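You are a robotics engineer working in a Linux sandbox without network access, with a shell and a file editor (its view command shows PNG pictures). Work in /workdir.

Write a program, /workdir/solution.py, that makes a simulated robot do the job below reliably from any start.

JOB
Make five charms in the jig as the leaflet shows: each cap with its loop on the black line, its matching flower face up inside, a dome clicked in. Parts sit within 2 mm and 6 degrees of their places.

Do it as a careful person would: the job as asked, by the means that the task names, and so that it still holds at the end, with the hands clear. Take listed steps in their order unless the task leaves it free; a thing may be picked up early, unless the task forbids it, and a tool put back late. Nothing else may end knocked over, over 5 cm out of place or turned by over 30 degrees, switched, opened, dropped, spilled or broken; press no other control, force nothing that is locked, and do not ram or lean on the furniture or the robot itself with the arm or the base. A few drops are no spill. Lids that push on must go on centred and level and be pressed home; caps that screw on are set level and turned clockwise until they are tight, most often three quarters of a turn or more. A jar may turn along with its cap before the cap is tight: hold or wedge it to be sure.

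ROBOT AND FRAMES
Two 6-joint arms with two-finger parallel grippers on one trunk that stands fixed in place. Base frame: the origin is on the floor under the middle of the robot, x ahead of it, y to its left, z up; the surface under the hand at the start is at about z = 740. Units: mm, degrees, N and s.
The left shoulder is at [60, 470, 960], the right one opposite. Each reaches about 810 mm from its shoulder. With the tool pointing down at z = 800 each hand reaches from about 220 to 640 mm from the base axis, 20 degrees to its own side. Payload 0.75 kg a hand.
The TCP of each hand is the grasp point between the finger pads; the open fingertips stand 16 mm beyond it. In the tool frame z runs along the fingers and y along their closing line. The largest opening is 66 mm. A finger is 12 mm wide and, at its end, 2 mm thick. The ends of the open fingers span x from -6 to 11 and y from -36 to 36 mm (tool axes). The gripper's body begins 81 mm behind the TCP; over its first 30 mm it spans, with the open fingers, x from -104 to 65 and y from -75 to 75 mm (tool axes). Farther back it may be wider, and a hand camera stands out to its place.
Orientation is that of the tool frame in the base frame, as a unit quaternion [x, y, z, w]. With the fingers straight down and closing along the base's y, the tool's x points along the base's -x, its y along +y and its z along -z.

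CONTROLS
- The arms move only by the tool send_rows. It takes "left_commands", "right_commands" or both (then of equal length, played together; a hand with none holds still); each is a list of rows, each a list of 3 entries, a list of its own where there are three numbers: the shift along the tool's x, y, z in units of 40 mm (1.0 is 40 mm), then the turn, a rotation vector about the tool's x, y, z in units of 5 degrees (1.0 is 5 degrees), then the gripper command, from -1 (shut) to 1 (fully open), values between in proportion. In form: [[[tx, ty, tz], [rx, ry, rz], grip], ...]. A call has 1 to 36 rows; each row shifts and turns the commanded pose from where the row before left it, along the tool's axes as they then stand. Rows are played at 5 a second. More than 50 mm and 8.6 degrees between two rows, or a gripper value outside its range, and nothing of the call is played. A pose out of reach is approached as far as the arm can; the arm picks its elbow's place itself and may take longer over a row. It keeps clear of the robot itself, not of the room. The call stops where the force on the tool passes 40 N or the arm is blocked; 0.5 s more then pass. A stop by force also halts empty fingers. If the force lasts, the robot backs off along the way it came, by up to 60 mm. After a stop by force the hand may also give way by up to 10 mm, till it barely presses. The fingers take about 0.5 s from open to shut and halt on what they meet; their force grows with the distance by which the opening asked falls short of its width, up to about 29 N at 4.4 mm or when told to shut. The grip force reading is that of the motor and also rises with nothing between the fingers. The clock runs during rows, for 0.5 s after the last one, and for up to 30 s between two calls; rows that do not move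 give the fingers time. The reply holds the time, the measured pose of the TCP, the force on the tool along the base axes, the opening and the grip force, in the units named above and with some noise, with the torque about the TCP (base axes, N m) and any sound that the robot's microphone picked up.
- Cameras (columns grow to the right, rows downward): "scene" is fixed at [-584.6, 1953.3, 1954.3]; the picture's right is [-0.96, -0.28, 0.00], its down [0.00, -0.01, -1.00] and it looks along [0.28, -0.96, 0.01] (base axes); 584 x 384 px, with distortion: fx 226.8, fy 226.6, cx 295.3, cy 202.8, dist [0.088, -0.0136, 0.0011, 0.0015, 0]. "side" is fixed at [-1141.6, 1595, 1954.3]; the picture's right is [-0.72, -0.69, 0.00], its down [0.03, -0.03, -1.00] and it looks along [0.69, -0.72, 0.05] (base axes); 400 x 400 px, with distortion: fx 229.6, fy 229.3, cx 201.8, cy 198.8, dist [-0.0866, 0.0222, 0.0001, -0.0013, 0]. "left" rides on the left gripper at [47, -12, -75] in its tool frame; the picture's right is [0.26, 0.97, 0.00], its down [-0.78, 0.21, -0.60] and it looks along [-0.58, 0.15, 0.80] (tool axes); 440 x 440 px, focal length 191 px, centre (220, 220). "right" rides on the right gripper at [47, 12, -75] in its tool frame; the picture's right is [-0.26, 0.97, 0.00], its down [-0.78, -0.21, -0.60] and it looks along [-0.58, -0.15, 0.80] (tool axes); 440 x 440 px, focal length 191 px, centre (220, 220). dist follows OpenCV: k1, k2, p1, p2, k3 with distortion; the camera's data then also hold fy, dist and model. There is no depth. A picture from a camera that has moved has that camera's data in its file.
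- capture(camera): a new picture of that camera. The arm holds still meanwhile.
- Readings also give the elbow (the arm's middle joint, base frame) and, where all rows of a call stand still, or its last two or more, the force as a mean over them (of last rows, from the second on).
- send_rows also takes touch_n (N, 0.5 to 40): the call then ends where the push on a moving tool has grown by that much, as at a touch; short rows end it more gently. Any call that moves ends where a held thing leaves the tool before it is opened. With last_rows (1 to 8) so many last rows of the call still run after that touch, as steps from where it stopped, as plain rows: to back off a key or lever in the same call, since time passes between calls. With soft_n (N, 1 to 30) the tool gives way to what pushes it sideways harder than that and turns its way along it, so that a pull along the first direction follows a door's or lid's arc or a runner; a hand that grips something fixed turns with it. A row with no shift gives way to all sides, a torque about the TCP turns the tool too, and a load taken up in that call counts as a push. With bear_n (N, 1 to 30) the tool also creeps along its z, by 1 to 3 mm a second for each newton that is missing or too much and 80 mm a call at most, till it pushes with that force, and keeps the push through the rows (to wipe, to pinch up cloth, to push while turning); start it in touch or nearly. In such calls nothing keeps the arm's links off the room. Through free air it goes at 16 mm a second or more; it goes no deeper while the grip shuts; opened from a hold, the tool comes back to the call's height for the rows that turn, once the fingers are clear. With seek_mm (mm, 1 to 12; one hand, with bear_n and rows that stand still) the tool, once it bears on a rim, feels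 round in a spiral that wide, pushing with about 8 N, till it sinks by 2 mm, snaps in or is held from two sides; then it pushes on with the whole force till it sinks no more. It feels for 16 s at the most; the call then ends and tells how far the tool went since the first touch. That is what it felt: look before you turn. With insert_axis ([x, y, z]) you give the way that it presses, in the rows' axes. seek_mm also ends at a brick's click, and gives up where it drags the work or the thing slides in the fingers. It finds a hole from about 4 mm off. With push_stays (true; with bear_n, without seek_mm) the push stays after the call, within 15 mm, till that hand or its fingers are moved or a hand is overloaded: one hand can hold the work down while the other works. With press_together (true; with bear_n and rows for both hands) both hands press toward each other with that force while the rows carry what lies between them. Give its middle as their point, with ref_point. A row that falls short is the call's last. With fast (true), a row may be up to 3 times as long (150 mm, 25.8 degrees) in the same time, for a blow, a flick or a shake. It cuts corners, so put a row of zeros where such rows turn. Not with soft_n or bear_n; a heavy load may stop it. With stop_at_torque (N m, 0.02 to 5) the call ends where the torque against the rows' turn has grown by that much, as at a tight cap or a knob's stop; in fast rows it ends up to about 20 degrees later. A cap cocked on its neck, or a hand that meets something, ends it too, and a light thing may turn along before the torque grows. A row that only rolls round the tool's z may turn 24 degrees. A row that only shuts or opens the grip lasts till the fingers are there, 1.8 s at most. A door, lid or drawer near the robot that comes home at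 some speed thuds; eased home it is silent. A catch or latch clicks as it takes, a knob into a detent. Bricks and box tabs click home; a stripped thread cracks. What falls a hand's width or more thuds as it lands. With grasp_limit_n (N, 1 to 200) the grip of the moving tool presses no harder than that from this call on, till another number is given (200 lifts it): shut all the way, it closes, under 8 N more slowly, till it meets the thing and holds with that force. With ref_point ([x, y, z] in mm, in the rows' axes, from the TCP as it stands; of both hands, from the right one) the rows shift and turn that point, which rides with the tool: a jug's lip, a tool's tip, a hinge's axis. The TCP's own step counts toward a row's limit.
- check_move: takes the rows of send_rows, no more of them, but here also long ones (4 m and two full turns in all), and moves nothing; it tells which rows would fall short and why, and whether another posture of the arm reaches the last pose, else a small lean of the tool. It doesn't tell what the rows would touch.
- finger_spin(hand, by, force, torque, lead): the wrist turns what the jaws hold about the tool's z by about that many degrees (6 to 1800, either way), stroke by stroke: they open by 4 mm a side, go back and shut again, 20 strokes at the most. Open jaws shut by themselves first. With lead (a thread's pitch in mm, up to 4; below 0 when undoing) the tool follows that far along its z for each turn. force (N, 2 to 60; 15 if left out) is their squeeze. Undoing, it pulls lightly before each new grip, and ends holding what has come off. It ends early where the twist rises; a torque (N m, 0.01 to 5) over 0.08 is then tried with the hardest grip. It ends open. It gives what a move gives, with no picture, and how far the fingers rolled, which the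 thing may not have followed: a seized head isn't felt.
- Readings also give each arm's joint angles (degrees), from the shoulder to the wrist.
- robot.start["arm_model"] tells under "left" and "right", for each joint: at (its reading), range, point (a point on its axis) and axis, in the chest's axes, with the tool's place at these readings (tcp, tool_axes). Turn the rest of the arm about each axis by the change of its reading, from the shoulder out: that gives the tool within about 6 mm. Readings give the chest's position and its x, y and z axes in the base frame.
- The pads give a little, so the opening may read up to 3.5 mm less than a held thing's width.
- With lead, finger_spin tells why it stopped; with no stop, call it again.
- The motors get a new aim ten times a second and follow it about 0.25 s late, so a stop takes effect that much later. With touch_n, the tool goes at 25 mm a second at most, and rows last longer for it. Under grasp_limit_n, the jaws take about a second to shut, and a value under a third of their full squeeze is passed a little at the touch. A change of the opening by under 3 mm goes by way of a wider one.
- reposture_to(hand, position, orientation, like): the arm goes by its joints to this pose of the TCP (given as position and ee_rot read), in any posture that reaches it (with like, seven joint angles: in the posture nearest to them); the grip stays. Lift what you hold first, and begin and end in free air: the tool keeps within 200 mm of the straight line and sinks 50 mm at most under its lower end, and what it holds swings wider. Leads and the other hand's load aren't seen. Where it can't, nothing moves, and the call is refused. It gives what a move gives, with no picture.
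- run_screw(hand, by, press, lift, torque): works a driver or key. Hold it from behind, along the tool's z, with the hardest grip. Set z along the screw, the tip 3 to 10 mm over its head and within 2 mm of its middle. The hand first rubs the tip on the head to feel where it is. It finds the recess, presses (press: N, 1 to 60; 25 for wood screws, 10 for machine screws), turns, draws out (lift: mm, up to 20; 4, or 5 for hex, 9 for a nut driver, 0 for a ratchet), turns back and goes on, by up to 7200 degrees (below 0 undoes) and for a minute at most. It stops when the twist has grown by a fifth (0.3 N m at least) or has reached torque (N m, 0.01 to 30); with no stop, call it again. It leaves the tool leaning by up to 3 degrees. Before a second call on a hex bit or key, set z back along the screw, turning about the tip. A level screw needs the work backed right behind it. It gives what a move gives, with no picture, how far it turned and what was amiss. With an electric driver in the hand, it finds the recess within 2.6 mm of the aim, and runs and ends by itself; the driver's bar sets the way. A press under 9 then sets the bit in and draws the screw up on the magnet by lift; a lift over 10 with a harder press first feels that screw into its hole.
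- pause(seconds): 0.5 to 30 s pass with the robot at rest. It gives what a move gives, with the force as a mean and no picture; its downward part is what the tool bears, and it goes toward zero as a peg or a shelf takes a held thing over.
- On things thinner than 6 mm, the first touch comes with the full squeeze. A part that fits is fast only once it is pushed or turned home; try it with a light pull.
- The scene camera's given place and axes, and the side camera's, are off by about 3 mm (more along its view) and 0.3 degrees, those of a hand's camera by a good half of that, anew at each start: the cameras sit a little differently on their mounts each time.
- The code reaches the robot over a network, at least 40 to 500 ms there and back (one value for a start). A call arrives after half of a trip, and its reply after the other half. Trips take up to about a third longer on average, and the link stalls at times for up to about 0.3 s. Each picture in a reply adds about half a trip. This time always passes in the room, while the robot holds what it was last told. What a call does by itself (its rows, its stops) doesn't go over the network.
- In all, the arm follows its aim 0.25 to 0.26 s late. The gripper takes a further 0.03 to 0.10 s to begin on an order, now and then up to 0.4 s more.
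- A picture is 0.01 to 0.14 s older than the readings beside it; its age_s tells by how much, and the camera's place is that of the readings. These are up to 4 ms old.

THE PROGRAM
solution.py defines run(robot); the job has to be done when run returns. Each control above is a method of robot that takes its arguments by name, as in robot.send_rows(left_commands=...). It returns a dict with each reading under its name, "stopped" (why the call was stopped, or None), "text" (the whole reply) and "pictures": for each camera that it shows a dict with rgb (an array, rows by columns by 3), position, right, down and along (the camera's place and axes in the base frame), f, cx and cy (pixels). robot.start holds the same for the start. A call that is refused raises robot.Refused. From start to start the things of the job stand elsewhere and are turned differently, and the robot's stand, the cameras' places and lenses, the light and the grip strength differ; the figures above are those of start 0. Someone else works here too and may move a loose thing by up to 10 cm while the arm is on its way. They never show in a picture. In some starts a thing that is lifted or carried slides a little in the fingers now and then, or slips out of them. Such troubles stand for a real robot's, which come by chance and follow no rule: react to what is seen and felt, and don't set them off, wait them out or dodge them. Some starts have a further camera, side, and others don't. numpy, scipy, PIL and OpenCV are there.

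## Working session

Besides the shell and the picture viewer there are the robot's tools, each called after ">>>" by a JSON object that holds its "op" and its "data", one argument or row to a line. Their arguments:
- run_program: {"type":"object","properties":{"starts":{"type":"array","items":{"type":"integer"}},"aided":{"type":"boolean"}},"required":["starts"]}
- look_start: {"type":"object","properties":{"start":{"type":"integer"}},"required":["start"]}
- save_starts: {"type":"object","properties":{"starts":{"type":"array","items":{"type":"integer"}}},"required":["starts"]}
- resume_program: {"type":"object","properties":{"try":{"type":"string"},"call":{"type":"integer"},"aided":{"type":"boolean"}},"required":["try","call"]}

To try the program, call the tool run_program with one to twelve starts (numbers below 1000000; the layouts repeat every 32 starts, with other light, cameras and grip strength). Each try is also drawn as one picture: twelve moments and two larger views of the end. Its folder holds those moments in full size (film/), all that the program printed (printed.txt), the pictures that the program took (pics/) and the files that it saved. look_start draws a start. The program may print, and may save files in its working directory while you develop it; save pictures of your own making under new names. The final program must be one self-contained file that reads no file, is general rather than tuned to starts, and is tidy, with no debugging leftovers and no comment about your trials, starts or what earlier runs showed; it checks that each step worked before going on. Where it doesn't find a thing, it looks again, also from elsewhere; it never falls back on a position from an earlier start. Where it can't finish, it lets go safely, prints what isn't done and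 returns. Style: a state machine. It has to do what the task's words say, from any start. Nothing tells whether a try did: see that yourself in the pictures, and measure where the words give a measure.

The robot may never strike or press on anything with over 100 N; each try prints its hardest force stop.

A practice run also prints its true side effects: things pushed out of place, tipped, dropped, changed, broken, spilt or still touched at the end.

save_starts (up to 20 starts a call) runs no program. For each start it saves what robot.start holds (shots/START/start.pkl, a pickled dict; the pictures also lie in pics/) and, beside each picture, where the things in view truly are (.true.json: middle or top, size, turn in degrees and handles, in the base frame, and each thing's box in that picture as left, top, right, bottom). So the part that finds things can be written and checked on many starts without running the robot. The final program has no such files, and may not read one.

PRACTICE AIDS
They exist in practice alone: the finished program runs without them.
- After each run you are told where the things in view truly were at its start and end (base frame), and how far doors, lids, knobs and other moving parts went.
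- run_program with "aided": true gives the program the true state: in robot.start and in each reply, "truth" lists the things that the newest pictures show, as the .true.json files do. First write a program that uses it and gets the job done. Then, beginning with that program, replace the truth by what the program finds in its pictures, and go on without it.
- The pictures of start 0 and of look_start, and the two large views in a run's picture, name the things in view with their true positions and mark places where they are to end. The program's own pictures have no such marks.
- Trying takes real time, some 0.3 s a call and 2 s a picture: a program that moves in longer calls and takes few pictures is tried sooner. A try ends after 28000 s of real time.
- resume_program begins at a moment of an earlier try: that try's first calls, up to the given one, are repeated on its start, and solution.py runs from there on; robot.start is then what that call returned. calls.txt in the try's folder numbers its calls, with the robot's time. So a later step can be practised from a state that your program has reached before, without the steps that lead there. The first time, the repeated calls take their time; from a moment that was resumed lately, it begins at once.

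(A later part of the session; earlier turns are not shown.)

```bash
cd /workdir && cat src/b_view.py
```

```text
# ---------------------------------------------------------------------------- pictures and edge fitting

@dataclass
class Edges:
    """Points on a thing's edges. Going along direction, the colour rises by contrast toward the right."""
    points: np.ndarray
    directions: np.ndarray
    contrast: np.ndarray

    def __add__(self, other):
        return Edges(*(np.vstack([a, b]) for a, b in zip(vars(self).values(), vars(other).values())))

    def __getitem__(self, keep):
        return Edges(*(a[keep] for a in vars(self).values()))


NO_EDGES = Edges(*np.zeros((3, 0, 3)))
BRIGHTER, DARKER = np.ones(3), -np.ones(3)


def edges_through(points, directions, contrast):
    return Edges(points, unit(directions), np.tile(contrast / np.abs(contrast).sum(), (len(points), 1)))


def line(a, b, count, contrast):
    a, b = np.array(a, float), np.array(b, float)
    return edges_through(a + (np.arange(count)[:, None] + 0.5) / count * (b - a), np.tile(b - a, (count, 1)), contrast)


def ring(radius, z=0.0, count=36, start=0.0, end=360.0):
    angles = np.radians(start + (np.arange(count) + 0.5) / count * (end - start))
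    return np.c_[radius * np.cos(angles), radius * np.sin(angles), np.full(count, z)]


def arc(centre, radius, count, contrast, start=0.0, end=360.0):
    """An edge round centre; contrast is the outside's colour less the inside's."""
    spokes = ring(radius, 0.0, count, start, end)
    return edges_through(spokes + centre, np.cross((0, 0, 1), spokes), contrast)


def rectangle(x0, x1, y0, y1, spacing, contrast):
    corners = [(x0, y0, 0), (x1, y0, 0), (x1, y1, 0), (x0, y1, 0), (x0, y0, 0)]
    return sum((line(a, b, max(1, round(norm(np.subtract(a, b)) / spacing)), contrast)
                for a, b in zip(corners, corners[1:])), NO_EDGES)


def finger_edges(opening):
    """The outline of the two fingertips, in the tool frame."""
    result = NO_EDGES
    for s in (-1, 1):
        def at(x, y, z):
            return x, s * (opening / 2 + y), z
        for a, b, count in ((at(7.8, 0, 15.63), at(-0.1, 0, 15.63), 6),
                            (at(-2.3, 0.27, 12.63), at(-11.5, 2.7, -14.37), 14),
                            (at(11.9, 10.39, -2.37), at(9.5, 1.99, 12.63), 14)):
            result += line(*(a, b)[::s], count, BRIGHTER)
    return result


FINGER_BLOCKS = (  # corners of convex blocks that cover a finger; y counts outward from its inner face
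    [(9.2, 0, 15.8), (9.2, 0.6, 15.8), (-1.5, 0, 15.8), (-28, 6.5, -62), (-28, 28, -62), (16.5, 3.5, -28), (16.5, 26, -28)],
    [(16.5, 3.5, -28), (16.5, 26, -28), (23, 4, -35), (23, 28, -35), (25, 5, -48), (25, 30, -48),
     (19, 6, -70), (19, 36, -70), (-20, 6, -62), (-20, 30, -62)],
)


@dataclass
class Fit:
    pose: np.ndarray
    support: float  # share of the visible edge points that lie on an edge of the picture
    count: int  # how many do
    covariance: np.ndarray


class View:
    """One picture of a hand camera, with the pose that the hand had."""

    def __init__(self, picture, tool, mount, opening, gains):
        self.rgb = np.asarray(picture["rgb"], np.float32) * gains.astype(np.float32)
        self.shade = np.log(self.rgb.mean(-1) + 10)
        self.focal = picture["f"]
        self.centre = np.array([picture["cx"], picture["cy"]]) - 0.5
        self.tool, self.mount = tool, mount
        self.free = np.zeros(self.rgb.shape[:2], np.uint8)
        self.free[3:-12, 3:-3] = 1
        for block, s in itertools.product(FINGER_BLOCKS, (-1, 1)):
            self.hide(carry(tool, (np.array(block, float) + (0, opening / 2, 0)) * (1, s, 1)))

    @property
    def camera(self):
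        return self.tool @ self.mount

    def eye(self, t):
        """The camera's place in the frame t."""
        return carry(inverse(t), self.camera[:3, 3])

    def project(self, points):
        p = carry(inverse(self.camera), points)
        return self.centre + self.focal * p[..., :2] / np.maximum(p[..., 2:], 1.0)

    def on_level(self, pixels, z):
        """Where the rays through these pixels meet the level z."""
        pixels, camera = np.asarray(pixels, float), self.camera
        rays = np.concatenate([(pixels - self.centre) / self.focal, np.ones_like(pixels[..., :1])], -1) @ camera[:3, :3].T
        return camera[:3, 3] + rays * (z - camera[2, 3]) / np.minimum(rays[..., 2:], -1e-3)

    def hide(self, points):
        """Marks what lies behind the hull of these points as not to be seen."""
        hull = cv2.convexHull(np.clip(self.project(points), -3000, 3000).round().astype(np.int32))
        cv2.fillConvexPoly(self.free, hull, 0)
        cv2.polylines(self.free, [hull], True, 0, 3)

    @staticmethod
    def _sample(image, pixels, how):
        flat = pixels.reshape(-1, 2).astype(np.float32)
        grid = np.resize(flat, (len(flat) // 1024 + 1, 1024, 2))
        values = cv2.remap(image, grid, None, how, borderMode=cv2.BORDER_REPLICATE)
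        return values.reshape(-1, *image.shape[2:])[:len(flat)].reshape(*pixels.shape[:-1], *image.shape[2:])

    def colours(self, pixels):
        return self._sample(self.rgb, pixels, cv2.INTER_LINEAR)

    def shades(self, pixels):
        return self._sample(self.shade, pixels, cv2.INTER_LINEAR)

    def colours_at(self, points):
        return self.colours(self.project(points))

    def sees(self, pixels):
        return self._sample(self.free, pixels, cv2.INTER_NEAREST) > 0

    def lay(self, edges, t):
        """The pixels of a thing's edge points, and the edges' normals there."""
        pixels = self.project(carry(t, edges.points))
        along = unit(self.project(carry(t, edges.points + 0.1 * edges.directions)) - pixels)
        return pixels, along[:, ::-1] * (-1, 1)

    def best_shift(self, edges, pixels, normals, reach):
        """The shift in the picture at which the edges as a whole meet most contrast."""
        steps = np.arange(-reach, reach + 0.1, 1.0 if reach <= 12 else 2.0)
        shifts = np.array(list(itertools.product(steps, steps)))
        at = pixels + shifts[:, None]
        outer, inner = self.colours(at + 1.5 * normals), self.colours(at - 1.5 * normals)
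        rise = ((outer - inner) * edges.contrast).sum(-1) / ((outer + inner).mean(-1) / 2 + 10)
        return shifts[np.argmax((np.clip(rise, -0.25, 0.25) * self.sees(at)).sum(1))]

    def find_edges(self, edges, pixels, normals, reach, least):
        """How far along each normal the picture's edge lies, and whether there is one."""
        steps = np.arange(-reach - 1.5, reach + 1.51, 0.5)
        at = pixels[:, None] + steps[:, None] * normals[:, None]
        profile = sum(self.colours(at + k * (normals[:, ::-1] * (1, -1))[:, None]) for k in (-0.8, 0, 0.8)) / 3
        level = np.einsum("nmc,nc->nm", profile, edges.contrast)
        rise, steps = (level[:, 4:] - level[:, :-4]) / (profile.mean((1, 2))[:, None] + 10), steps[2:-2]
        peak = np.zeros_like(rise)
        peak[:, 1:-1] = (rise[:, 1:-1] >= rise[:, :-2]) & (rise[:, 1:-1] >= rise[:, 2:])
        merit = peak * rise * np.exp(-0.25 * (steps / reach) ** 2)
        rows, best = np.arange(len(rise)), np.clip(np.argmax(merit, 1), 1, len(steps) - 2)
        before, top, after = (rise[rows, best + k] for k in (-1, 0, 1))
        offset = steps[best] + np.clip(0.25 * (before - after) / np.minimum(before - 2 * top + after, -1e-9), -0.5, 0.5)
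        return offset, (merit[rows, best] > 0) & (top > least)

    def fit(self, model, t, spread, shift=8, reaches=(4, 2.5, 1.5), least=0.04):
        """Fits a thing's pose to the picture, starting from t, which is known to within spread.

        model gives the edges that face the camera, from the camera's place in the thing's frame.
        """
        start, prior = t, np.diag(1 / np.square(spread))
        for reach in ([0] if shift else []) + list(reaches):
            edges = model(self.eye(t))
            pixels, normals = self.lay(edges, t)
            visible = self.sees(pixels + 1.5 * normals) & self.sees(pixels - 1.5 * normals)
            if visible.sum() < 8:
                return Fit(start, 0.0, 0, np.linalg.inv(prior))
            edges, pixels, normals = edges[visible], pixels[visible], normals[visible]
            if reach:
                offset, found = self.find_edges(edges, pixels, normals, reach, least)
            else:
                offset, found = normals @ self.best_shift(edges, pixels, normals, shift), np.ones(len(pixels), bool)
            target, scale = pixels + offset[:, None] * normals, max(0.4, reach / 3) if reach else 50.0
            for _ in range(3):
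                local = inverse(self.camera) @ t
                p = carry(local, edges.points)
                misfit = ((self.centre + self.focal * p[:, :2] / p[:, 2:] - target) * normals).sum(1)
                slope = self.focal / p[:, 2:] * np.c_[normals, -(normals * p[:, :2]).sum(1) / p[:, 2]] @ local[:3, :3]
                slope = np.c_[slope, np.radians(np.cross(edges.points, slope))]
                weighted = slope.T * (found / (1 + (misfit / scale) ** 2))
                information = weighted @ slope + prior
                t = varied(t, -np.linalg.solve(information, weighted @ misfit + prior @ difference(start, t)))
        good = found & (np.abs(misfit) < 0.9)
        return Fit(t, float(good.mean()), int(good.sum()), np.linalg.inv(information))


def fit_mount(view, opening):
    """The camera's true place on the hand, from where the fingertips show; None if they don't show well."""
    view.free[:] = 1
    edges = finger_edges(opening)
    fit = view.fit(lambda eye: edges, view.tool, [3.0] * 3 + [0.01] * 3, shift=9, reaches=(5, 3, 2, 1.5), least=0.12)
    return inverse(fit.pose) @ view.camera if fit.support > 0.85 else None


# ---------------------------------------------------------------------------- the jig

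JIG_HALF = np.array([140.0, 36.0])  # its frame: middle of the top face, x toward pocket 5, y toward the lines
PITCH, POCKET_Y, POCKET_RADIUS, POCKET_DEPTH, LABEL_Y = 52.0, 2.0, 16.7, 4.2, -26.4
LABEL_RGB = np.array([[200, 45, 55], [240, 195, 45], [50, 95, 190], [50, 160, 80], [135, 65, 180]], float)
WHITE_RGB, WOOD_RGB = np.array([235.0, 232.0, 222.0]), np.array([215.0, 160.0, 110.0])
HUES = np.array([355.0, 45.0, 218.0, 135.0, 277.0])
JIG_TOP = 769.0  # about


def pocket_x(pocket):
    return (pocket - 2) * PITCH


def jig_edges(filled=()):
    result = rectangle(-140, 140, -36, 36, 9, np.array([-1, 0, 0.8])) + rectangle(-135, 135, -33.95, -18.8, 4.5, WOOD_RGB - WHITE_RGB)
    for pocket in range(5):
        x, rise = pocket_x(pocket), WHITE_RGB - LABEL_RGB[pocket]
        result += arc((x + 11.75, LABEL_Y, 0), 6.73, 6, rise, -70, 70) + arc((x - 11.75, LABEL_Y, 0), 6.73, 6, rise, 110, 250)
        mark = rectangle(x - 1.02, x + 1.02, 19.7, 34.75, 2.5, BRIGHTER)
        result += mark[mark.points[:, 1] > 28] if pocket in filled else mark + arc((x, POCKET_Y, 0), POCKET_RADIUS, 20, BRIGHTER)
    return result


def colour_masks(rgb, least_saturation):
    """For each of the five colours, the pixels that have it."""
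    hue, saturation, value = np.moveaxis(cv2.cvtColor(np.ascontiguousarray(rgb, np.float32), cv2.COLOR_RGB2HSV), -1, 0)
    widths, floors = (17, 9, 24, 38, 30), least_saturation + np.array([0.17, 0.27, 0.05, 0.0, 0.0])
    return [(np.abs(wrap(hue - h)) < w) & (saturation > s) & (value > 28) for h, w, s in zip(HUES, widths, floors)]


def guess_jig(view):
    """Rough poses of the jig, the likeliest first, from its row of coloured labels."""
    spots = []
    for pocket, mask in enumerate(colour_masks(cv2.GaussianBlur(view.rgb, (0, 0), 0.8), 0.28)):
        for contour in cv2.findContours(mask.astype(np.uint8) & view.free, cv2.RETR_EXTERNAL, cv2.CHAIN_APPROX_NONE)[0]:
            outline = view.on_level(contour[:, 0], JIG_TOP)[:, :2].astype(np.float32)
            moments = cv2.moments(cv2.convexHull(outline))
            if len(contour) > 10 and 110 < moments["m00"] < 900:
                spots.append((pocket, np.array([moments["m10"], moments["m01"]]) / moments["m00"]))
    guesses = {}
    for (i, a), (j, b) in itertools.combinations(spots, 2):
        if i == j or not 0.8 < norm(b - a) / abs(j - i) / PITCH < 1.25:
            continue
        step = (b - a) / (j - i)
        members = tuple(n for n, (k, c) in enumerate(spots) if norm(a + (k - i) * step - c) < 7)
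        pockets, places = np.array([spots[n][0] for n in members]), np.array([spots[n][1] for n in members])
        step, middle = np.polyfit(pockets - 2, places, 1)
        eye = view.camera[:3, 3]
        label = eye + (np.r_[middle, JIG_TOP] - eye) * PITCH / norm(step)
        guesses[members] = pose(about_z(bearing(step)), label) @ pose(None, (0, -LABEL_Y, 0))
    return [guesses[members] for members in sorted(guesses, key=len, reverse=True)[:3]]


def fit_jig(view, expected, filled):
    """The jig's pose in this view, looked for first where it is expected and then anywhere; or None."""
    edges = jig_edges(filled)

    def settled(t, spread, shift, reaches):
        fit = view.fit(lambda eye: edges, t, spread, shift, reaches)
        return fit if fit.support > 0.68 and fit.count > 45 else None

    loose = np.r_[[20.0] * 3, [6.0] * 3]
    fit = None if expected is None else settled(expected, loose, 8, (5, 3, 2, 1.5, 1.5))
    if fit and fit.support > 0.8:
        return fit
    for guess in guess_jig(view):
        tries = [settled(guess @ pose(turn((roll, 0, 0))), loose, 8, (8, 6, 4, 3, 2, 1.5, 1.5)) for roll in (0, -8, 8)]
        tries = [t for t in tries + [fit] if t]
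        if tries:
            return max(tries, key=lambda t: t.count)
    return fit


def colour_gains(view, jig):
    """Gains on red, green and blue that make the jig's label strip white; None if too little of it shows."""
    pixels = view.project(carry(jig, [(x + dx, LABEL_Y + dy, 0) for x in (-78, -26, 26, 78)
                                      for dx in (-2, 0, 2) for dy in (-3, 0, 3)]))
    colours = view.colours(pixels)[view.sees(pixels)]
    if len(colours) < 9:
        return None
    gains = np.median(WHITE_RGB / colours, 0)
    return gains / gains.mean()
```

```bash
cd /workdir && cat src/c_parts.py
```

```text
# ---------------------------------------------------------------------------- the parts

# A part's frame lies in the middle of its underside; a cap's loop points along y.
RIM, FLOOR, FLOOR_RADIUS, TEETH, TEETH_RADIUS, TEETH_DEPTH = 6.0, 1.6, 12.85, 21, 15.04, 0.97
LOOP, LOOP_RADIUS = np.array([0.0, 18.8, 5.6]), 3.4
FLOWER_RADIUS, FLOWER_TOP = 12.72, 1.7
DOME_RADIUS, DOME_WALL, DOME_TOP, POST_RADIUS = 12.7, 4.8, 8.0, 8.85
POST_HEIGHT = 8.0
LEVEL = np.r_[5.0, 5.0, 8.0, 1.0, 1.0, 0.01]  # spreads for fits of a round edge: a part that lies flat,
TIPPED = np.r_[5.0, 5.0, 5.0, 10.0, 10.0, 0.01]  # one that may be tipped,
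HELD = np.r_[1.0, 1.0, 1.0, 2.0, 2.0, 0.01]  # one that sits in the fingers as it was taken,
SEATED = np.r_[2.0, 2.0, 0.3, 0.5, 0.5, 0.01]  # and one that rests in the jig


@dataclass(frozen=True)
class Kind:
    name: str
    width: float  # across the fingers
    waist: float  # height at which it is held
    toe: float  # height to which the fingers' lowest corner reaches
    seat: float  # height of its place over the pocket's floor
    squeeze: float  # N


CAP = Kind("cap", 31.5, 5.8, 2.8, 0.0, 12.0)
FLOWER = Kind("flower", 25.4, 0.85, -1.4, FLOOR, 6.0)
DOME = Kind("dome", 25.4, 3.4, 0.8, FLOOR + FLOWER_TOP, 12.0)


@dataclass(eq=False)
class Part:
    kind: Kind
    colour: int  # None for a dome
    pose: np.ndarray
    merit: float = 0.0  # how clearly it was seen
    footing: float = -POST_HEIGHT  # height of the surface round it, in its own frame
    lining: float = FLOOR  # height of the pale floor or flower in a cap

    @property
    def place(self):
        return self.pose[:3, 3]


def toward_eye(points, eye):
    """How squarely the outside of a part at these points faces the camera, from -1 to 1."""
    return unit(points * (1, 1, 0)) @ unit(eye)


def over_rim(points, eye):
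    """Whether these points inside a cap show over its rim."""
    crossing = points + (eye - points) * (RIM - points[:, 2:]) / (eye[2] - points[:, 2:])
    return np.hypot(crossing[:, 0], crossing[:, 1]) < TEETH_RADIUS - 1.2


def floor_model(colour, height=FLOOR):
    edges = arc((0, 0, height), FLOOR_RADIUS, 48, LABEL_RGB[colour] - WHITE_RGB)
    return lambda eye: edges[over_rim(edges.points, eye)]


def teeth_edges(view, t):
    """The cap's toothed outline, where it stands against the background."""
    def outline(teeth):
        angles, radii = 2 * np.pi * teeth / TEETH, TEETH_RADIUS + TEETH_DEPTH * (4 * np.abs(teeth % 1 - 0.5) - 1)
        return np.c_[radii * np.cos(angles), radii * np.sin(angles), np.full(len(teeth), RIM)]
    teeth = (np.arange(TEETH)[:, None] + (0.16, 0.34, 0.66, 0.84)).ravel()
    points, eye = outline(teeth), view.eye(t)
    away = bearing(-eye)
    wall = np.median(view.colours_at(carry(t, ring(13.8, RIM - 1.3, 12, away - 60, away + 60))), 0)
    contrast = view.colours_at(carry(t, points * (1.2, 1.2, 1))) - wall
    edges = Edges(points, unit(outline(teeth + 0.01) - points), contrast / (np.abs(contrast).sum(1, keepdims=True) + 1))
    return edges[toward_eye(points, eye) < 0.2]


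def teeth_turn(view, t):
    """The small turn about its axis that brings the model's teeth onto those in the picture."""
    edges = teeth_edges(view, t)
    points = ring(TEETH_RADIUS, RIM, 8 * TEETH)
    pixels = view.project(carry(t, points))
    use = view.sees(pixels) & (toward_eye(points, view.eye(t)) < 0.2)
    wall = -view.colours(pixels) @ np.median(edges.contrast, 0)
    wall -= np.convolve(np.r_[wall[-4:], wall, wall[:3]], np.ones(8) / 8, "valid")
    return np.degrees(np.angle((use * wall * np.exp(1j * TEETH * np.arctan2(points[:, 1], points[:, 0]))).sum())) / TEETH


def loop_colours(view, t, turns, spokes, offsets):
    """The log colours at these offsets from the loop's wire, for the cap at t turned by each of these angles,
    and for which turns that place shows."""
    axes = np.array([about_z(angle).T for angle in turns])
    pixels = np.array([view.project(carry(t, (LOOP + spokes * (LOOP_RADIUS + d)) @ axes)) for d in offsets])
    return np.log(view.colours(pixels) + 12), view.sees(pixels).mean((0, 2)) > 0.7


def fit_cap(view, t, spread, colour, height=FLOOR, shift=8):
    """A cap's pose, with its turn known only up to whole teeth; height is that of the pale floor or flower in it."""
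    floor = floor_model(colour, height)
    rough = view.fit(floor, t, spread, shift, (4, 3, 2))
    if rough.support < 0.6:
        return rough
    t = rough.pose @ pose(about_z(teeth_turn(view, rough.pose)))
    teeth = teeth_edges(view, t)
    return view.fit(lambda eye: floor(eye) + teeth, t, np.r_[spread[:5], 5.0], 0, (1.5, 1.5, 1.5))


def find_loop(view, t, teeth=TEETH // 2):
    """t turned by at most so many whole teeth so that its loop is where the picture has it; None if that isn't clear."""
    turns = np.arange(-teeth, teeth + 1) * 360 / TEETH
    (inner, wire, outer), seen = loop_colours(view, t, turns, ring(1, 0, 16, -30, 210), (-1.8, 0, 1.8))
    ridge = np.maximum(wire - np.maximum(inner, outer), 0.5 * (np.minimum(inner, outer) - wire)).max(-1)
    strengths = seen * np.sort(np.clip(ridge, 0, 0.25), 1)[:, :12].mean(1)
    second, best = np.sort(strengths)[-2:]
    return t @ pose(about_z(turns[np.argmax(strengths)])) if best > max(0.03, 1.6 * second) else None


def seated_cap(view, cap):
    """The pose of a cap in a pocket. Its teeth show badly there, so its turn is read from the grey loop on the wood."""
    fit = view.fit(floor_model(cap.colour, cap.lining), cap.pose, SEATED, 4, (3, 2, 1.5))
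    if fit.support < 0.7:
        return None
    turns, flanks = np.arange(-180, 180, 0.5), np.vstack([ring(1, 0, 8, -35, 55), ring(1, 0, 8, 125, 215)])
    colours, seen = loop_colours(view, fit.pose, turns, flanks, (0, 1, 2, 3))
    colours -= np.median(colours[3], axis=1, keepdims=True)
    grey, dark = np.tanh(colours @ (-1, 0, 1) / 0.15).mean(-1), np.tanh(np.maximum(-colours.mean(-1), 0) / 0.3).mean(-1)
    merit = seen * (grey[0] + 0.5 * grey[1] - grey[2] - dark[2]) * np.where(np.abs(turns) < 28, 1.0, 0.35)
    near = np.abs(turns - turns[np.argmax(merit)]) < 10
    weights = np.maximum(merit[near] - 0.85 * merit.max() - 0.15 * np.median(merit[near]), 0) + 1e-9
    return fit.pose @ pose(about_z(np.average(turns[near], weights=weights)))


def flower_model(eye):
    return arc((0, 0, FLOWER_TOP), FLOWER_RADIUS, 48, DARKER)


def post_model(eye):
    edges = arc((0, 0, 0), POST_RADIUS, 48, np.array([0.5, 1, 1]))
    return edges[toward_eye(edges.points, eye * (1, 1, 0)) < 0.15]


def dome_merit(view, t, shifts, count=36):
    """How well the outline of a clear dome shows at t, shifted by each of these in its own axes.

    The outline may be brighter or darker than what is behind it, so only its roughness counts,
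    against that of the background just outside.
    """
    spokes, eyes = ring(DOME_RADIUS, 0, count), view.eye(t) - shifts
    far = unit(eyes) @ spokes.T < DOME_RADIUS ** 2 / np.linalg.norm(eyes, axis=1, keepdims=True)
    points = shifts[:, None] + spokes + far[..., None] * (0, 0, DOME_WALL)
    pixels = view.project(carry(t, points))
    along = unit(view.project(carry(t, points + 0.01 * np.cross((0, 0, 1), spokes))) - pixels)
    outward = along[..., ::-1] * (-1, 1)
    deep, inner, a, b, c = (sum(view.shades(pixels + d * outward + k * along) for k in (-1.2, 0, 1.2)) / 3
                            for d in (-1.6, -0.3, 1.2, 2.7, 4.2))
    slope = (c - a) / 3
    rough = np.maximum(np.abs(inner - a + 1.5 * slope), np.abs(deep - a + 2.8 * slope))
    calm = 1.5 * np.abs(a - 2 * b + c)
    seen = view.sees(pixels + 2 * outward) & view.sees(pixels - outward)
    return (seen * (rough - calm) / (rough + calm + 0.03)).sum(1) / np.maximum(seen.sum(1), count / 2)


def fit_dome(view, t, spread):
    """A dome's pose from its outline alone; only its place is fitted."""
    ray = view.eye(t) / view.eye(t)[2]
    across = np.arange(-1, 1.01, 0.08) * 2.5 * min(spread[0], 2.4)
    shifts = np.array([(x, y, 0) + z * ray for z in np.linspace(-2, 2, 9) * min(spread[2], 4) for x in across for y in across])
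    merit = dome_merit(view, t, shifts)
    weight = 40 * merit - 0.5 * np.square(shifts / spread[:3]).sum(1)
    best = int(np.argmax(weight))
    weight = np.exp(weight - weight[best])
    return Fit(t @ pose(None, weight @ shifts / weight.sum()), float(merit[best]), 0, None)


def refit(view, part, spread, shift=6):
    """The part's pose in this view, starting from where it is thought to be; None if it doesn't show there."""
    if part.kind is CAP:
        fit, least = fit_cap(view, part.pose, spread, part.colour, part.lining, shift), 0.72
    elif part.kind is FLOWER:
        fit, least = view.fit(flower_model, part.pose, spread, shift, (3, 2, 1.5, 1.5)), 0.65
    elif part.footing < 0:
        fit, least = view.fit(post_model, part.pose, spread, shift, (3, 2, 1.5, 1.5)), 0.85
    else:
        fit, least = fit_dome(view, part.pose, spread), 0.36
    return fit.pose if fit.support > least else None


# ---------------------------------------------------------------------------- spotting parts

CHROMA_AXES = np.array([1.0, -0.5 + 0.866j, -0.5 - 0.866j], np.complex64)
TINTS, BROWN = (2.0, 50.0, -148.0, 133.0, -74.0), 22.0  # directions of chroma


def chroma(rgb):
    """Hue and saturation as a complex number, whatever the strength of the light."""
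    return np.log(rgb + 10) @ CHROMA_AXES


def tint(chromas, direction):
    """How strongly colours lean toward this direction and no other."""
    turned = chromas * np.complex64(np.exp(-1j * np.radians(direction)))
    return np.maximum(turned.real - np.abs(turned.imag), 0)


def colours_round(view, t, radius, z):
    return view.colours_at(carry(t, ring(radius, z, 16)))


class Chart:
    """A view's chroma redrawn from straight above, for things at one level."""
    MARGIN = 18  # cells
    CELL = 1.5

    def __init__(self, view, level):
        eye = view.camera[:3, 3]
        half = 1.25 * (eye[2] - level) + self.MARGIN * self.CELL
        ticks = np.arange(-half, half, self.CELL)
        self.points = np.stack(np.broadcast_arrays(eye[0] + ticks, eye[1] + ticks[:, None], level), -1)
        pixels = view.project(self.points)
        self.chroma = chroma(view.colours(pixels))
        self.free = view.sees(pixels) & (unit(eye - self.points)[..., 2] > 0.6)

    def _around(self, image, radius, count=12):
        size = len(image) - 2 * self.MARGIN
        corners = self.MARGIN + (ring(radius, 0, count)[:, :2] / self.CELL).round().astype(int)
        return np.array([image[j:j + size, i:i + size] for i, j in corners])

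    def around(self, radius):
        """For each cell, the chroma on a circle round it."""
        return self._around(self.chroma, radius)

    def peaks(self, merits, least):
        """The places round which the merit is high in most directions, as (merit, point)."""
        merit = np.sort(merits * self._around(self.free, 14), 0)[2:7].mean(0).astype(np.float32)
        top = (merit > least) & (merit == cv2.dilate(merit, np.ones((17, 17))))
        return zip(merit[top], self._around(self.points, 0, 1)[0][top])


def shows_flower(view, t, colour):
    """Whether a flower of this colour lies face up at t."""
    petals, margin = (chroma(colours_round(view, t, radius, FLOWER_TOP)) for radius in (5.5, 11.2))
    return np.median(tint(petals - margin[np.argsort(np.abs(margin))[:8]].mean(), TINTS[colour])) > 0.15


def looks_right(view, part):
    """Whether the colours in and round a fitted part are those of its kind."""
    if part.kind is FLOWER:
        return shows_flower(view, part.pose, part.colour)
    if part.kind is CAP:
        floor, wall = (colours_round(view, part.pose, *at) for at in ((11.5, part.lining), (14.2, RIM - 1)))
        coloured = np.median(tint(chroma(wall) - chroma(floor), TINTS[part.colour])) > 0.12
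        return coloured and np.median(np.abs(chroma(floor))) < 0.36 and np.median(floor) > 1.35 * np.median(wall)
    post, beside = (colours_round(view, part.pose, radius, 0) for radius in (5.0, 17.0))
    brown = np.sort(tint(chroma(post), BROWN))[2] > np.sort(tint(chroma(beside), BROWN))[-4] + 0.06
    return brown and np.sort(np.abs(chroma(post)))[-3] < 0.55 and np.median(post) < 1.1 * np.median(beside)


def spot_parts(view, level):
    """The caps, the flowers and the domes on posts that this view shows at about that level."""
    chart, found = Chart(view, level), []

    def consider(kind, colour, height, peaks):
        for merit, point in peaks:
            part = Part(kind, colour, pose(None, point - (0, 0, height)), float(merit))
            part.pose = refit(view, part, LEVEL, 4)
            if part.pose is not None and looks_right(view, part):
                if kind is CAP and (turned := find_loop(view, part.pose)) is not None:
                    part.pose = turned
                found.append(part)

    middle, beside = chart.around(5.5), chart.around(16)
    walls, outside = [chart.around(r) - middle for r in (12, 14, 16.5)], chart.around(22) - middle
    for colour, direction in enumerate(TINTS):
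        wall = np.max([tint(wall, direction) for wall in walls], 0) - 0.4 * tint(outside, direction)
        consider(CAP, colour, 4.0, chart.peaks(wall * (np.abs(middle) < 0.4), 0.12))
        consider(FLOWER, colour, FLOWER_TOP, chart.peaks(tint(middle, direction) - tint(beside, direction), 0.25))
    consider(DOME, None, 0.0, chart.peaks(tint(chart.around(4), BROWN) - tint(beside, BROWN), 0.1))
    return found


def spot_loose_domes(view, point, levels):
    """Domes that lie on a surface within 70 mm of point, the clearest first."""
    ticks = np.arange(-70, 70.1, 1.0)
    shifts = np.stack(np.broadcast_arrays(ticks, ticks[:, None], 0.0), -1)
    found = []
    for level in levels:
        t = pose(None, (point[0], point[1], level))
        merit = dome_merit(view, t, shifts.reshape(-1, 3), 24).reshape(len(ticks), -1).astype(np.float32)
        merit *= merit == cv2.dilate(merit, np.ones((15, 15)))
        for best in np.argsort(-merit, axis=None)[:3]:
            fit = fit_dome(view, shifted(t, shifts.reshape(-1, 3)[best]), np.r_[1.0, 1.0, 2.0])
            if fit.support > 0.42:
                found.append(Part(DOME, None, fit.pose, fit.support, 0.0))
    return sorted(found, key=lambda part: -part.merit)
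```

```bash
cd /workdir && cat src/d_arm.py src/d_plan.py
```

```text
# ---------------------------------------------------------------------------- the arms

class Setback(Exception):
    """A step didn't work; the job can go on by looking again."""


def tip_of(tool):
    return carry(tool, TIP)


def tool_with_tip(axes, tip):
    return pose(axes, np.asarray(tip, float) - axes @ TIP)


class Arm:
    """One arm with its gripper and camera. All poses are true ones, by way of the calibration.

    Friction makes each joint stop short of its aim. That lag is learnt for both directions and added to
    the aim on the way; at the end the aim is put in the middle between them, so that the joint doesn't creep on.
    """
    SCATTER = np.array([0.06, 0.13, 0.18, 0.13, 0.22])  # of a joint's small step, degrees
    STIFFNESS = np.array([80.0, 230.0, 150.0, 30.0, 70.0, 12.0])  # N m per radian

    def __init__(self, robot, side, calibration):
        self.robot, self.side, self.calibration = robot, side, calibration
        self.mount, self.gains = None, np.ones(3)
        self.grip = FULL_OPENING
        self.sounds = []
        self.lag = {1: np.array([0.3, 0.2, 0.55, 0.15, 0.1, 0.25]), -1: np.array([-0.3, -1.1, -0.15, -0.15, -0.3, -0.25])}
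        self.lessons = {1: np.zeros(6), -1: np.zeros(6)}
        self._read(robot.start)
        self.aim = self.q.copy()

    def _read(self, reply):
        read = pose(from_quaternion(reply[self.side + "_ee_rot"]), reply[self.side + "_position"])
        self.q = blend_readings(self.side, read, np.delete(reply[self.side + "_joint angles"], 2))
        self.opening = float(reply[self.side + "_width"])
        self.sounds += [line for line in reply["text"].splitlines() if line.startswith("heard")]

    @property
    def tool(self):
        return self.calibration.tool(self.side, self.q)

    @property
    def tip(self):
        return tip_of(self.tool)

    def joints(self, tool):
        return self.calibration.joints(self.side, tool)

    def look(self):
        picture = self.robot.capture(camera=self.side)["pictures"][self.side]
        u, _, v = np.linalg.svd(np.array([picture["right"], picture["down"], picture["along"]]).T)
        self.q = joints_at(self.side, pose(u @ v, picture["position"]) @ inverse(CAMERA_MOUNT[self.side]))
        view = View(picture, self.tool, CAMERA_MOUNT[self.side], self.opening, self.gains)
        if self.mount is None:
            self.mount = fit_mount(view, self.opening)
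        return view if self.mount is None else View(picture, self.tool, self.mount, self.opening, self.gains)

    def reposture(self, tool):
        """Goes to a pose in free air by the joints. Unlike rows, this also fixes what the commanded pose is."""
        aim = self.joints(tool) + self._lags()
        asked = tool_at(self.side, aim)
        self._read(self.robot.reposture_to(hand=self.side, position=asked[:3, 3].tolist(),
                                           orientation=to_quaternion(asked).tolist(), like=np.insert(aim, 2, 0).tolist()))
        self.aim = aim

    def play(self, aims, **options):
        """Sends these joint aims as rows."""
        rows = []
        for aim in aims:
            aim = np.r_[aim[:2], max(aim[2], 22.0), aim[3:]]
            step = difference(tool_at(self.side, self.aim), tool_at(self.side, aim))
            for parts in range(int(max(norm(step[:3]) / 42, norm(step[3:]) / 7.5)) + 1, 0, -1):
                following = self.aim + (aim - self.aim) / parts
                step = difference(tool_at(self.side, self.aim), tool_at(self.side, following))
                rows.append([(step[:3] / 40).tolist(), (step[3:] / 5).tolist(), 2 * self.grip / FULL_OPENING - 1])
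                self.aim = following
        for first in range(0, len(rows), 36):
            reply = self.robot.send_rows(**{self.side + "_commands": rows[first:first + 36]}, **options)
            self._read(reply)
            if reply["stopped"]:
                self.aim = self.q + (0 if "now the measured" in reply["text"] + reply["stopped"] else self._lags())
                raise Setback(f"the {self.side} arm was {reply['stopped']}")

    def set_grip(self, opening, **options):
        self.grip = float(np.clip(opening, 0.0, FULL_OPENING))
        self.play([self.aim], **options)

    def _lags(self, way=0):
        """The lags of joints that turn that way (1 or -1) or rest (0)."""
        return (self.lag[1] + self.lag[-1] + way * (self.lag[1] - self.lag[-1])) / 2

    def _arrive(self, aims, target, way, rate):
        """Plays aims that lead to the joint angles target, and learns from how far the joints miss them."""
        self.play(aims + [aims[-1], target + self._lags()])
        for w in (1, -1):
            share, fresh = np.abs(way) * np.where(way == w, 1.0, 0.4), 1 / (1 + self.lessons[w])
            self.lag[w] = self.lag[w] + share * np.maximum(rate, fresh) * np.clip(target - self.q, -0.45 - fresh, 0.45 + fresh)
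            self.lessons[w] += way == w

    def _line(self, start, goal, step, swing):
        """Poses from start to goal: the tip goes straight, and the hand turns the way its wrist allows."""
        ends = []
        for tool in (start, goal):
            ahead = bearing(wrist_of(self.side, tool))
            heading = ahead + wrap(heading_of(tool) - ahead)
            ends.append((tip_of(tool), heading, about_z(-heading) @ tool[:3, :3]))
        (p0, h0, r0), (p1, h1, r1) = ends
        tipping = turn_vector(r0.T @ r1)
        count = int(np.ceil(max(norm(p1 - p0) / step, np.hypot(h1 - h0, norm(tipping)) / swing))) + 1
        for s in np.arange(1, count + 1) / count:
            s = 0.5 * s + 0.5 * s * s * (3 - 2 * s)
            tool = tool_with_tip(about_z(h0 + s * (h1 - h0)) @ r0 @ turn(s * tipping), p0 + s * (p1 - p0))
            yield within_reach(self.side, tool, WRIST_REACH + 3)

    def move(self, *goals, step=30.0, swing=6.0):
        """Goes through the goals on straight lines, by at most about step mm and swing degrees a row."""
        aims, start, anchor, way = [], self.tool, self.q.copy(), np.zeros(6)
        for goal in goals:
            for tool in self._line(start, goal, step, swing):
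                q = self.joints(tool)
                going = np.abs(q - anchor) > 0.08
                way, anchor = np.where(going, np.sign(q - anchor), way), np.where(going, q, anchor)
                aims.append(q + self._lags(way))
            start = goal
        self._arrive(aims, q, way, 0.3)

    def travel(self, goal, level):
        """Goes to the goal with the tip no lower than level on the way, unless the goal is right beside it."""
        if flat_distance(self.tip, tip_of(goal)) < 15 and norm(difference(self.tool, goal)[3:]) < 15:
            self.move(goal, step=15.0)
        else:
            self.move(*(above(t, level - tip_of(t)[2]) for t in (self.tool, goal) if tip_of(t)[2] < level - 1), goal)

    def _slopes(self, point):
        """How a point that rides with the tool moves with each joint, in mm per degree."""
        return np.array([carry(self.calibration.tool(self.side, self.q + 0.01 * e), point) - carry(self.tool, point)
                         for e in np.eye(6)]).T / 0.01

    def pushes(self, point, direction, forces):
        """Presses ever harder, yielding after each force. The aims are those that load the soft joints
        as such a force at point does, so that the point doesn't wander sideways."""
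        slopes, start = self._slopes(point), carry(self.tool, point)
        per_newton = direction @ slopes * np.degrees(1) ** 2 / 1000 / self.STIFFNESS
        aim = self.q + self._lags(np.clip(per_newton / 0.05, -1, 1))
        for force in forces:
            moved = carry(self.tool, point) - start
            aside = moved - (moved @ direction) * direction
            aim[:3] -= 0.7 * np.linalg.solve(slopes[:, :3], aside)
            self.play([aim + force * per_newton] * 2)
            yield (carry(self.tool, point) - start) @ direction

    def _nudge(self, goal, point, tolerance):
        """The joint steps that best take out a small error. Each joint that moves adds scatter, so few do."""
        def error(q):
            tool = self.calibration.tool(self.side, q)
            return np.r_[(carry(goal, point) - carry(tool, point)) / tolerance, turn_vector(goal @ inverse(tool))[:2] / 1.3]
        now = error(self.q)
        slope = np.array([(now - error(self.q + 0.05 * e)) / 0.05 for e in np.eye(6)[:5]]).T
        options = []
        for joints in (list(c) for n in (1, 2, 3, 4, 5) for c in itertools.combinations(range(5), n)):
            steps = np.zeros(6)
            steps[joints] = np.linalg.solve(slope[:, joints].T @ slope[:, joints] + 0.3 * np.eye(len(joints)), slope[:, joints].T @ now)
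            cost = norm(now - slope @ steps[:5]) ** 2 + 0.5 * norm(slope[:, joints] * self.SCATTER[joints]) ** 2
            options.append((cost, steps))
        return min(options, key=lambda option: option[0])[1]

    def settle(self, goal, tolerance, point=TIP, spin=1.5, tries=8):
        """Corrects till point, which rides with the tool, is within tolerance (flat, upright) of its goal."""
        for attempt in range(tries + 1):
            error, twist = carry(goal, point) - carry(self.tool, point), difference(self.tool, goal)[3:]
            placed = np.hypot(*error[:2]) < tolerance[0] and abs(error[2]) < tolerance[1] and norm(twist[:2]) < 2.5
            if placed and abs(twist[2]) < spin or attempt == tries:
                return placed and abs(twist[2]) < spin
            steps = np.zeros(6) if placed else self._nudge(goal, point, np.array(tolerance)[[0, 0, 1]])
            left = difference(self.calibration.tool(self.side, self.q + steps), goal)[5]
            steps[5] = MIRROR[self.side] * left * (abs(left) > 0.6 * spin)
            self._arrive([self.q + steps + self._lags(np.sign(steps))], self.q + steps, np.sign(steps), 0.4)


# ---------------------------------------------------------------------------- choosing grips

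FINGER_FACE = np.array([(-6.4, 0, 0.6), (-1.3, 0, 15.6), (9.0, 0, 15.6), (11.4, 0, 0.6)])
FINGER_CORNERS = np.array([(9, 0, 15.6), (-1.3, 0, 15.6), (9, 2, 15.6), (-1.3, 2, 15.6), (10.5, 6, 7), (-4, 5, 7),
                           (12, 10, -2), (-7, 8, -2), (16.5, 26, -28), (-16, 20, -28), (25, 30, -48)])
BODY_CORNERS = np.array([(x, y, -81.0) for x in (-104, -20, 65) for y in (-75, -38, 0, 38, 75)])
LEANS = np.array([-18, -12, -6, 0, 6, 12, 18, 24, 29, 34, 38, 42])
HEADINGS = np.arange(0, 360, 10)
SPARE = 12.0  # how much wider than a part the fingers open beside it
TABLE, POST_LEVEL = 740.0, 17.0  # about the table's height, and that of the posts' tops over it


def grip_on(waist, toe, heading, lean):
    """The tool's pose in a part's frame: the fingers' faces cross the waist right beside the part's middle."""
    axes = leaning(heading, lean)
    heights = FINGER_FACE @ axes[2]
    heights += toe - waist - heights.min()
    crossings = [a + (b - a) * ha / (ha - hb) for a, b, ha, hb in zip(FINGER_FACE, FINGER_FACE[1:], heights, heights[1:])
                 if ha * hb < 0]
    return pose(axes, (0, 0, waist) - axes @ np.mean(crossings, 0))


def hand_points(opening):
    fingers = FINGER_CORNERS + (0, opening / 2, 0)
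    return np.vstack([fingers, fingers * (1, -1, 1), BODY_CORNERS])


def strain(side, tool):
    """How awkward a pose is for the arm; infinite where it should not be asked for."""
    reach, q = norm(wrist_of(side, tool)), joints_at(side, tool)
    if reach > WRIST_REACH or not 20 < q[4] < 118 or abs(q[5]) > 162 or tool[2, 2] > -0.64 or tool[2, 0] > 0.42:
        return np.inf
    return (max(0.0, reach - 540) / 5 + max(0.0, reach - 574) / 2 + max(0.0, 30 - q[4]) + max(0.0, abs(q[5]) - 145) / 2
            + (q[5] / 110) ** 2 + (q[3] / 25) ** 2)


def jig_distance(jig, points):
    local = carry(inverse(jig), points)
    return np.linalg.norm(np.maximum(np.c_[np.abs(local[:, :2]) - JIG_HALF, local[:, 2]], 0), axis=1)


def crowding(part, tool, jig, others):
    """The cost of having the open hand near the jig or other parts, or one finger lower than the other."""
    points, gap = carry(tool, hand_points(part.kind.width + SPARE)), 10.0
    if jig_distance(jig, [part.place])[0] > 5 and part.place[2] < carry(jig, (*carry(inverse(jig), part.place)[:2], -6))[2]:
        gap = min(gap, jig_distance(jig, points).min())
    for other in others:
        beside = np.linalg.norm(points[:, :2] - other[:2], axis=1) - 16
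        gap = min(gap, np.hypot(np.maximum(beside, 0), np.maximum(points[:, 2] - other[2] - 7, 0)).min())
    askew = 0.0 if jig_distance(jig, [part.place])[0] <= 5 else np.degrees(abs(tool[2, 1]))
    return max(0.0, 7 - gap) ** 2 + askew


def viewpoint(side, point, distance, swing=0.0, lean=None):
    """A pose from which the hand's camera sees point, with the tip about that distance from it."""
    if lean is None:
        lean = np.clip((flat_distance(point, SHOULDER[side]) - 520) / 4.5, 0, 32)
    axes = leaning(bearing(point - SHOULDER[side]) + swing, lean)
    return within_reach(side, tool_with_tip(axes, point - distance * axes[:, 2]), 565.0)


class Routes:
    """The costs of all ways of bringing a part to its seat: at once, or by way of a spot on the table,
    where it is put down and taken anew. Tables run over arm, lean and heading."""

    def __init__(self, part, seat, spots):
        self.part, self.seat, kind = part, seat, part.kind
        self.grips = np.array([[grip_on(kind.waist, max(kind.toe, part.footing), heading, lean) for heading in HEADINGS]
                               for lean in LEANS])
        self.handling = np.abs(LEANS)[:, None] / 3 + (LEANS[:, None] < 0) + 0.0 * HEADINGS
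        self.seating = self._strains(seat)
        if kind is CAP:
            self.handling[:, np.abs(np.cos(np.radians(HEADINGS))) > 0.7] = np.inf  # the loop would be between the pads
        else:
            self.seating[:] = self.seating.min(2, keepdims=True)
        self.relays, self.relaying = [], np.full_like(self.seating, np.inf)
        for spot in spots:
            table = self._strains(pose(None, spot))
            for k, heading in enumerate(HEADINGS):
                there = np.roll(table, -k, 2)
                onward = (there + self.handling + self.seating).min() + (40 if kind is FLOWER else 10)
                self.relays.append((onward, pose(about_z(heading), spot)))
                self.relaying = np.minimum(self.relaying, there + onward)

    def _strains(self, t):
        return np.array([[[strain(side, tool) for tool in row] for row in t @ self.grips] for side in SIDES])

    def best_grip(self, side_in_use, further_cost):
        """The arm and the tool's pose in the part's frame."""
        costs = self._strains(self.part.pose) + self.handling + np.minimum(self.seating, self.relaying)
        costs += np.array([1.5 * (side != side_in_use) for side in SIDES])[:, None, None]
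        for index in map(tuple, np.argwhere(np.isfinite(costs))):
            costs[index] += further_cost(SIDES[index[0]], self.part.pose @ self.grips[index[1:]])
        best = np.unravel_index(np.argmin(costs), costs.shape)
        if not np.isfinite(costs[best]):
            raise Setback("it lies out of reach")
        return SIDES[best[0]], self.grips[best[1:]]

    def best_relay(self, side, held):
        """The cost and the pose of putting the held part down on the table."""
        return min(((min(onward, 999) + strain(side, t @ inverse(held)), t) for onward, t in self.relays),
                   key=lambda option: option[0], default=(np.inf, None))
```

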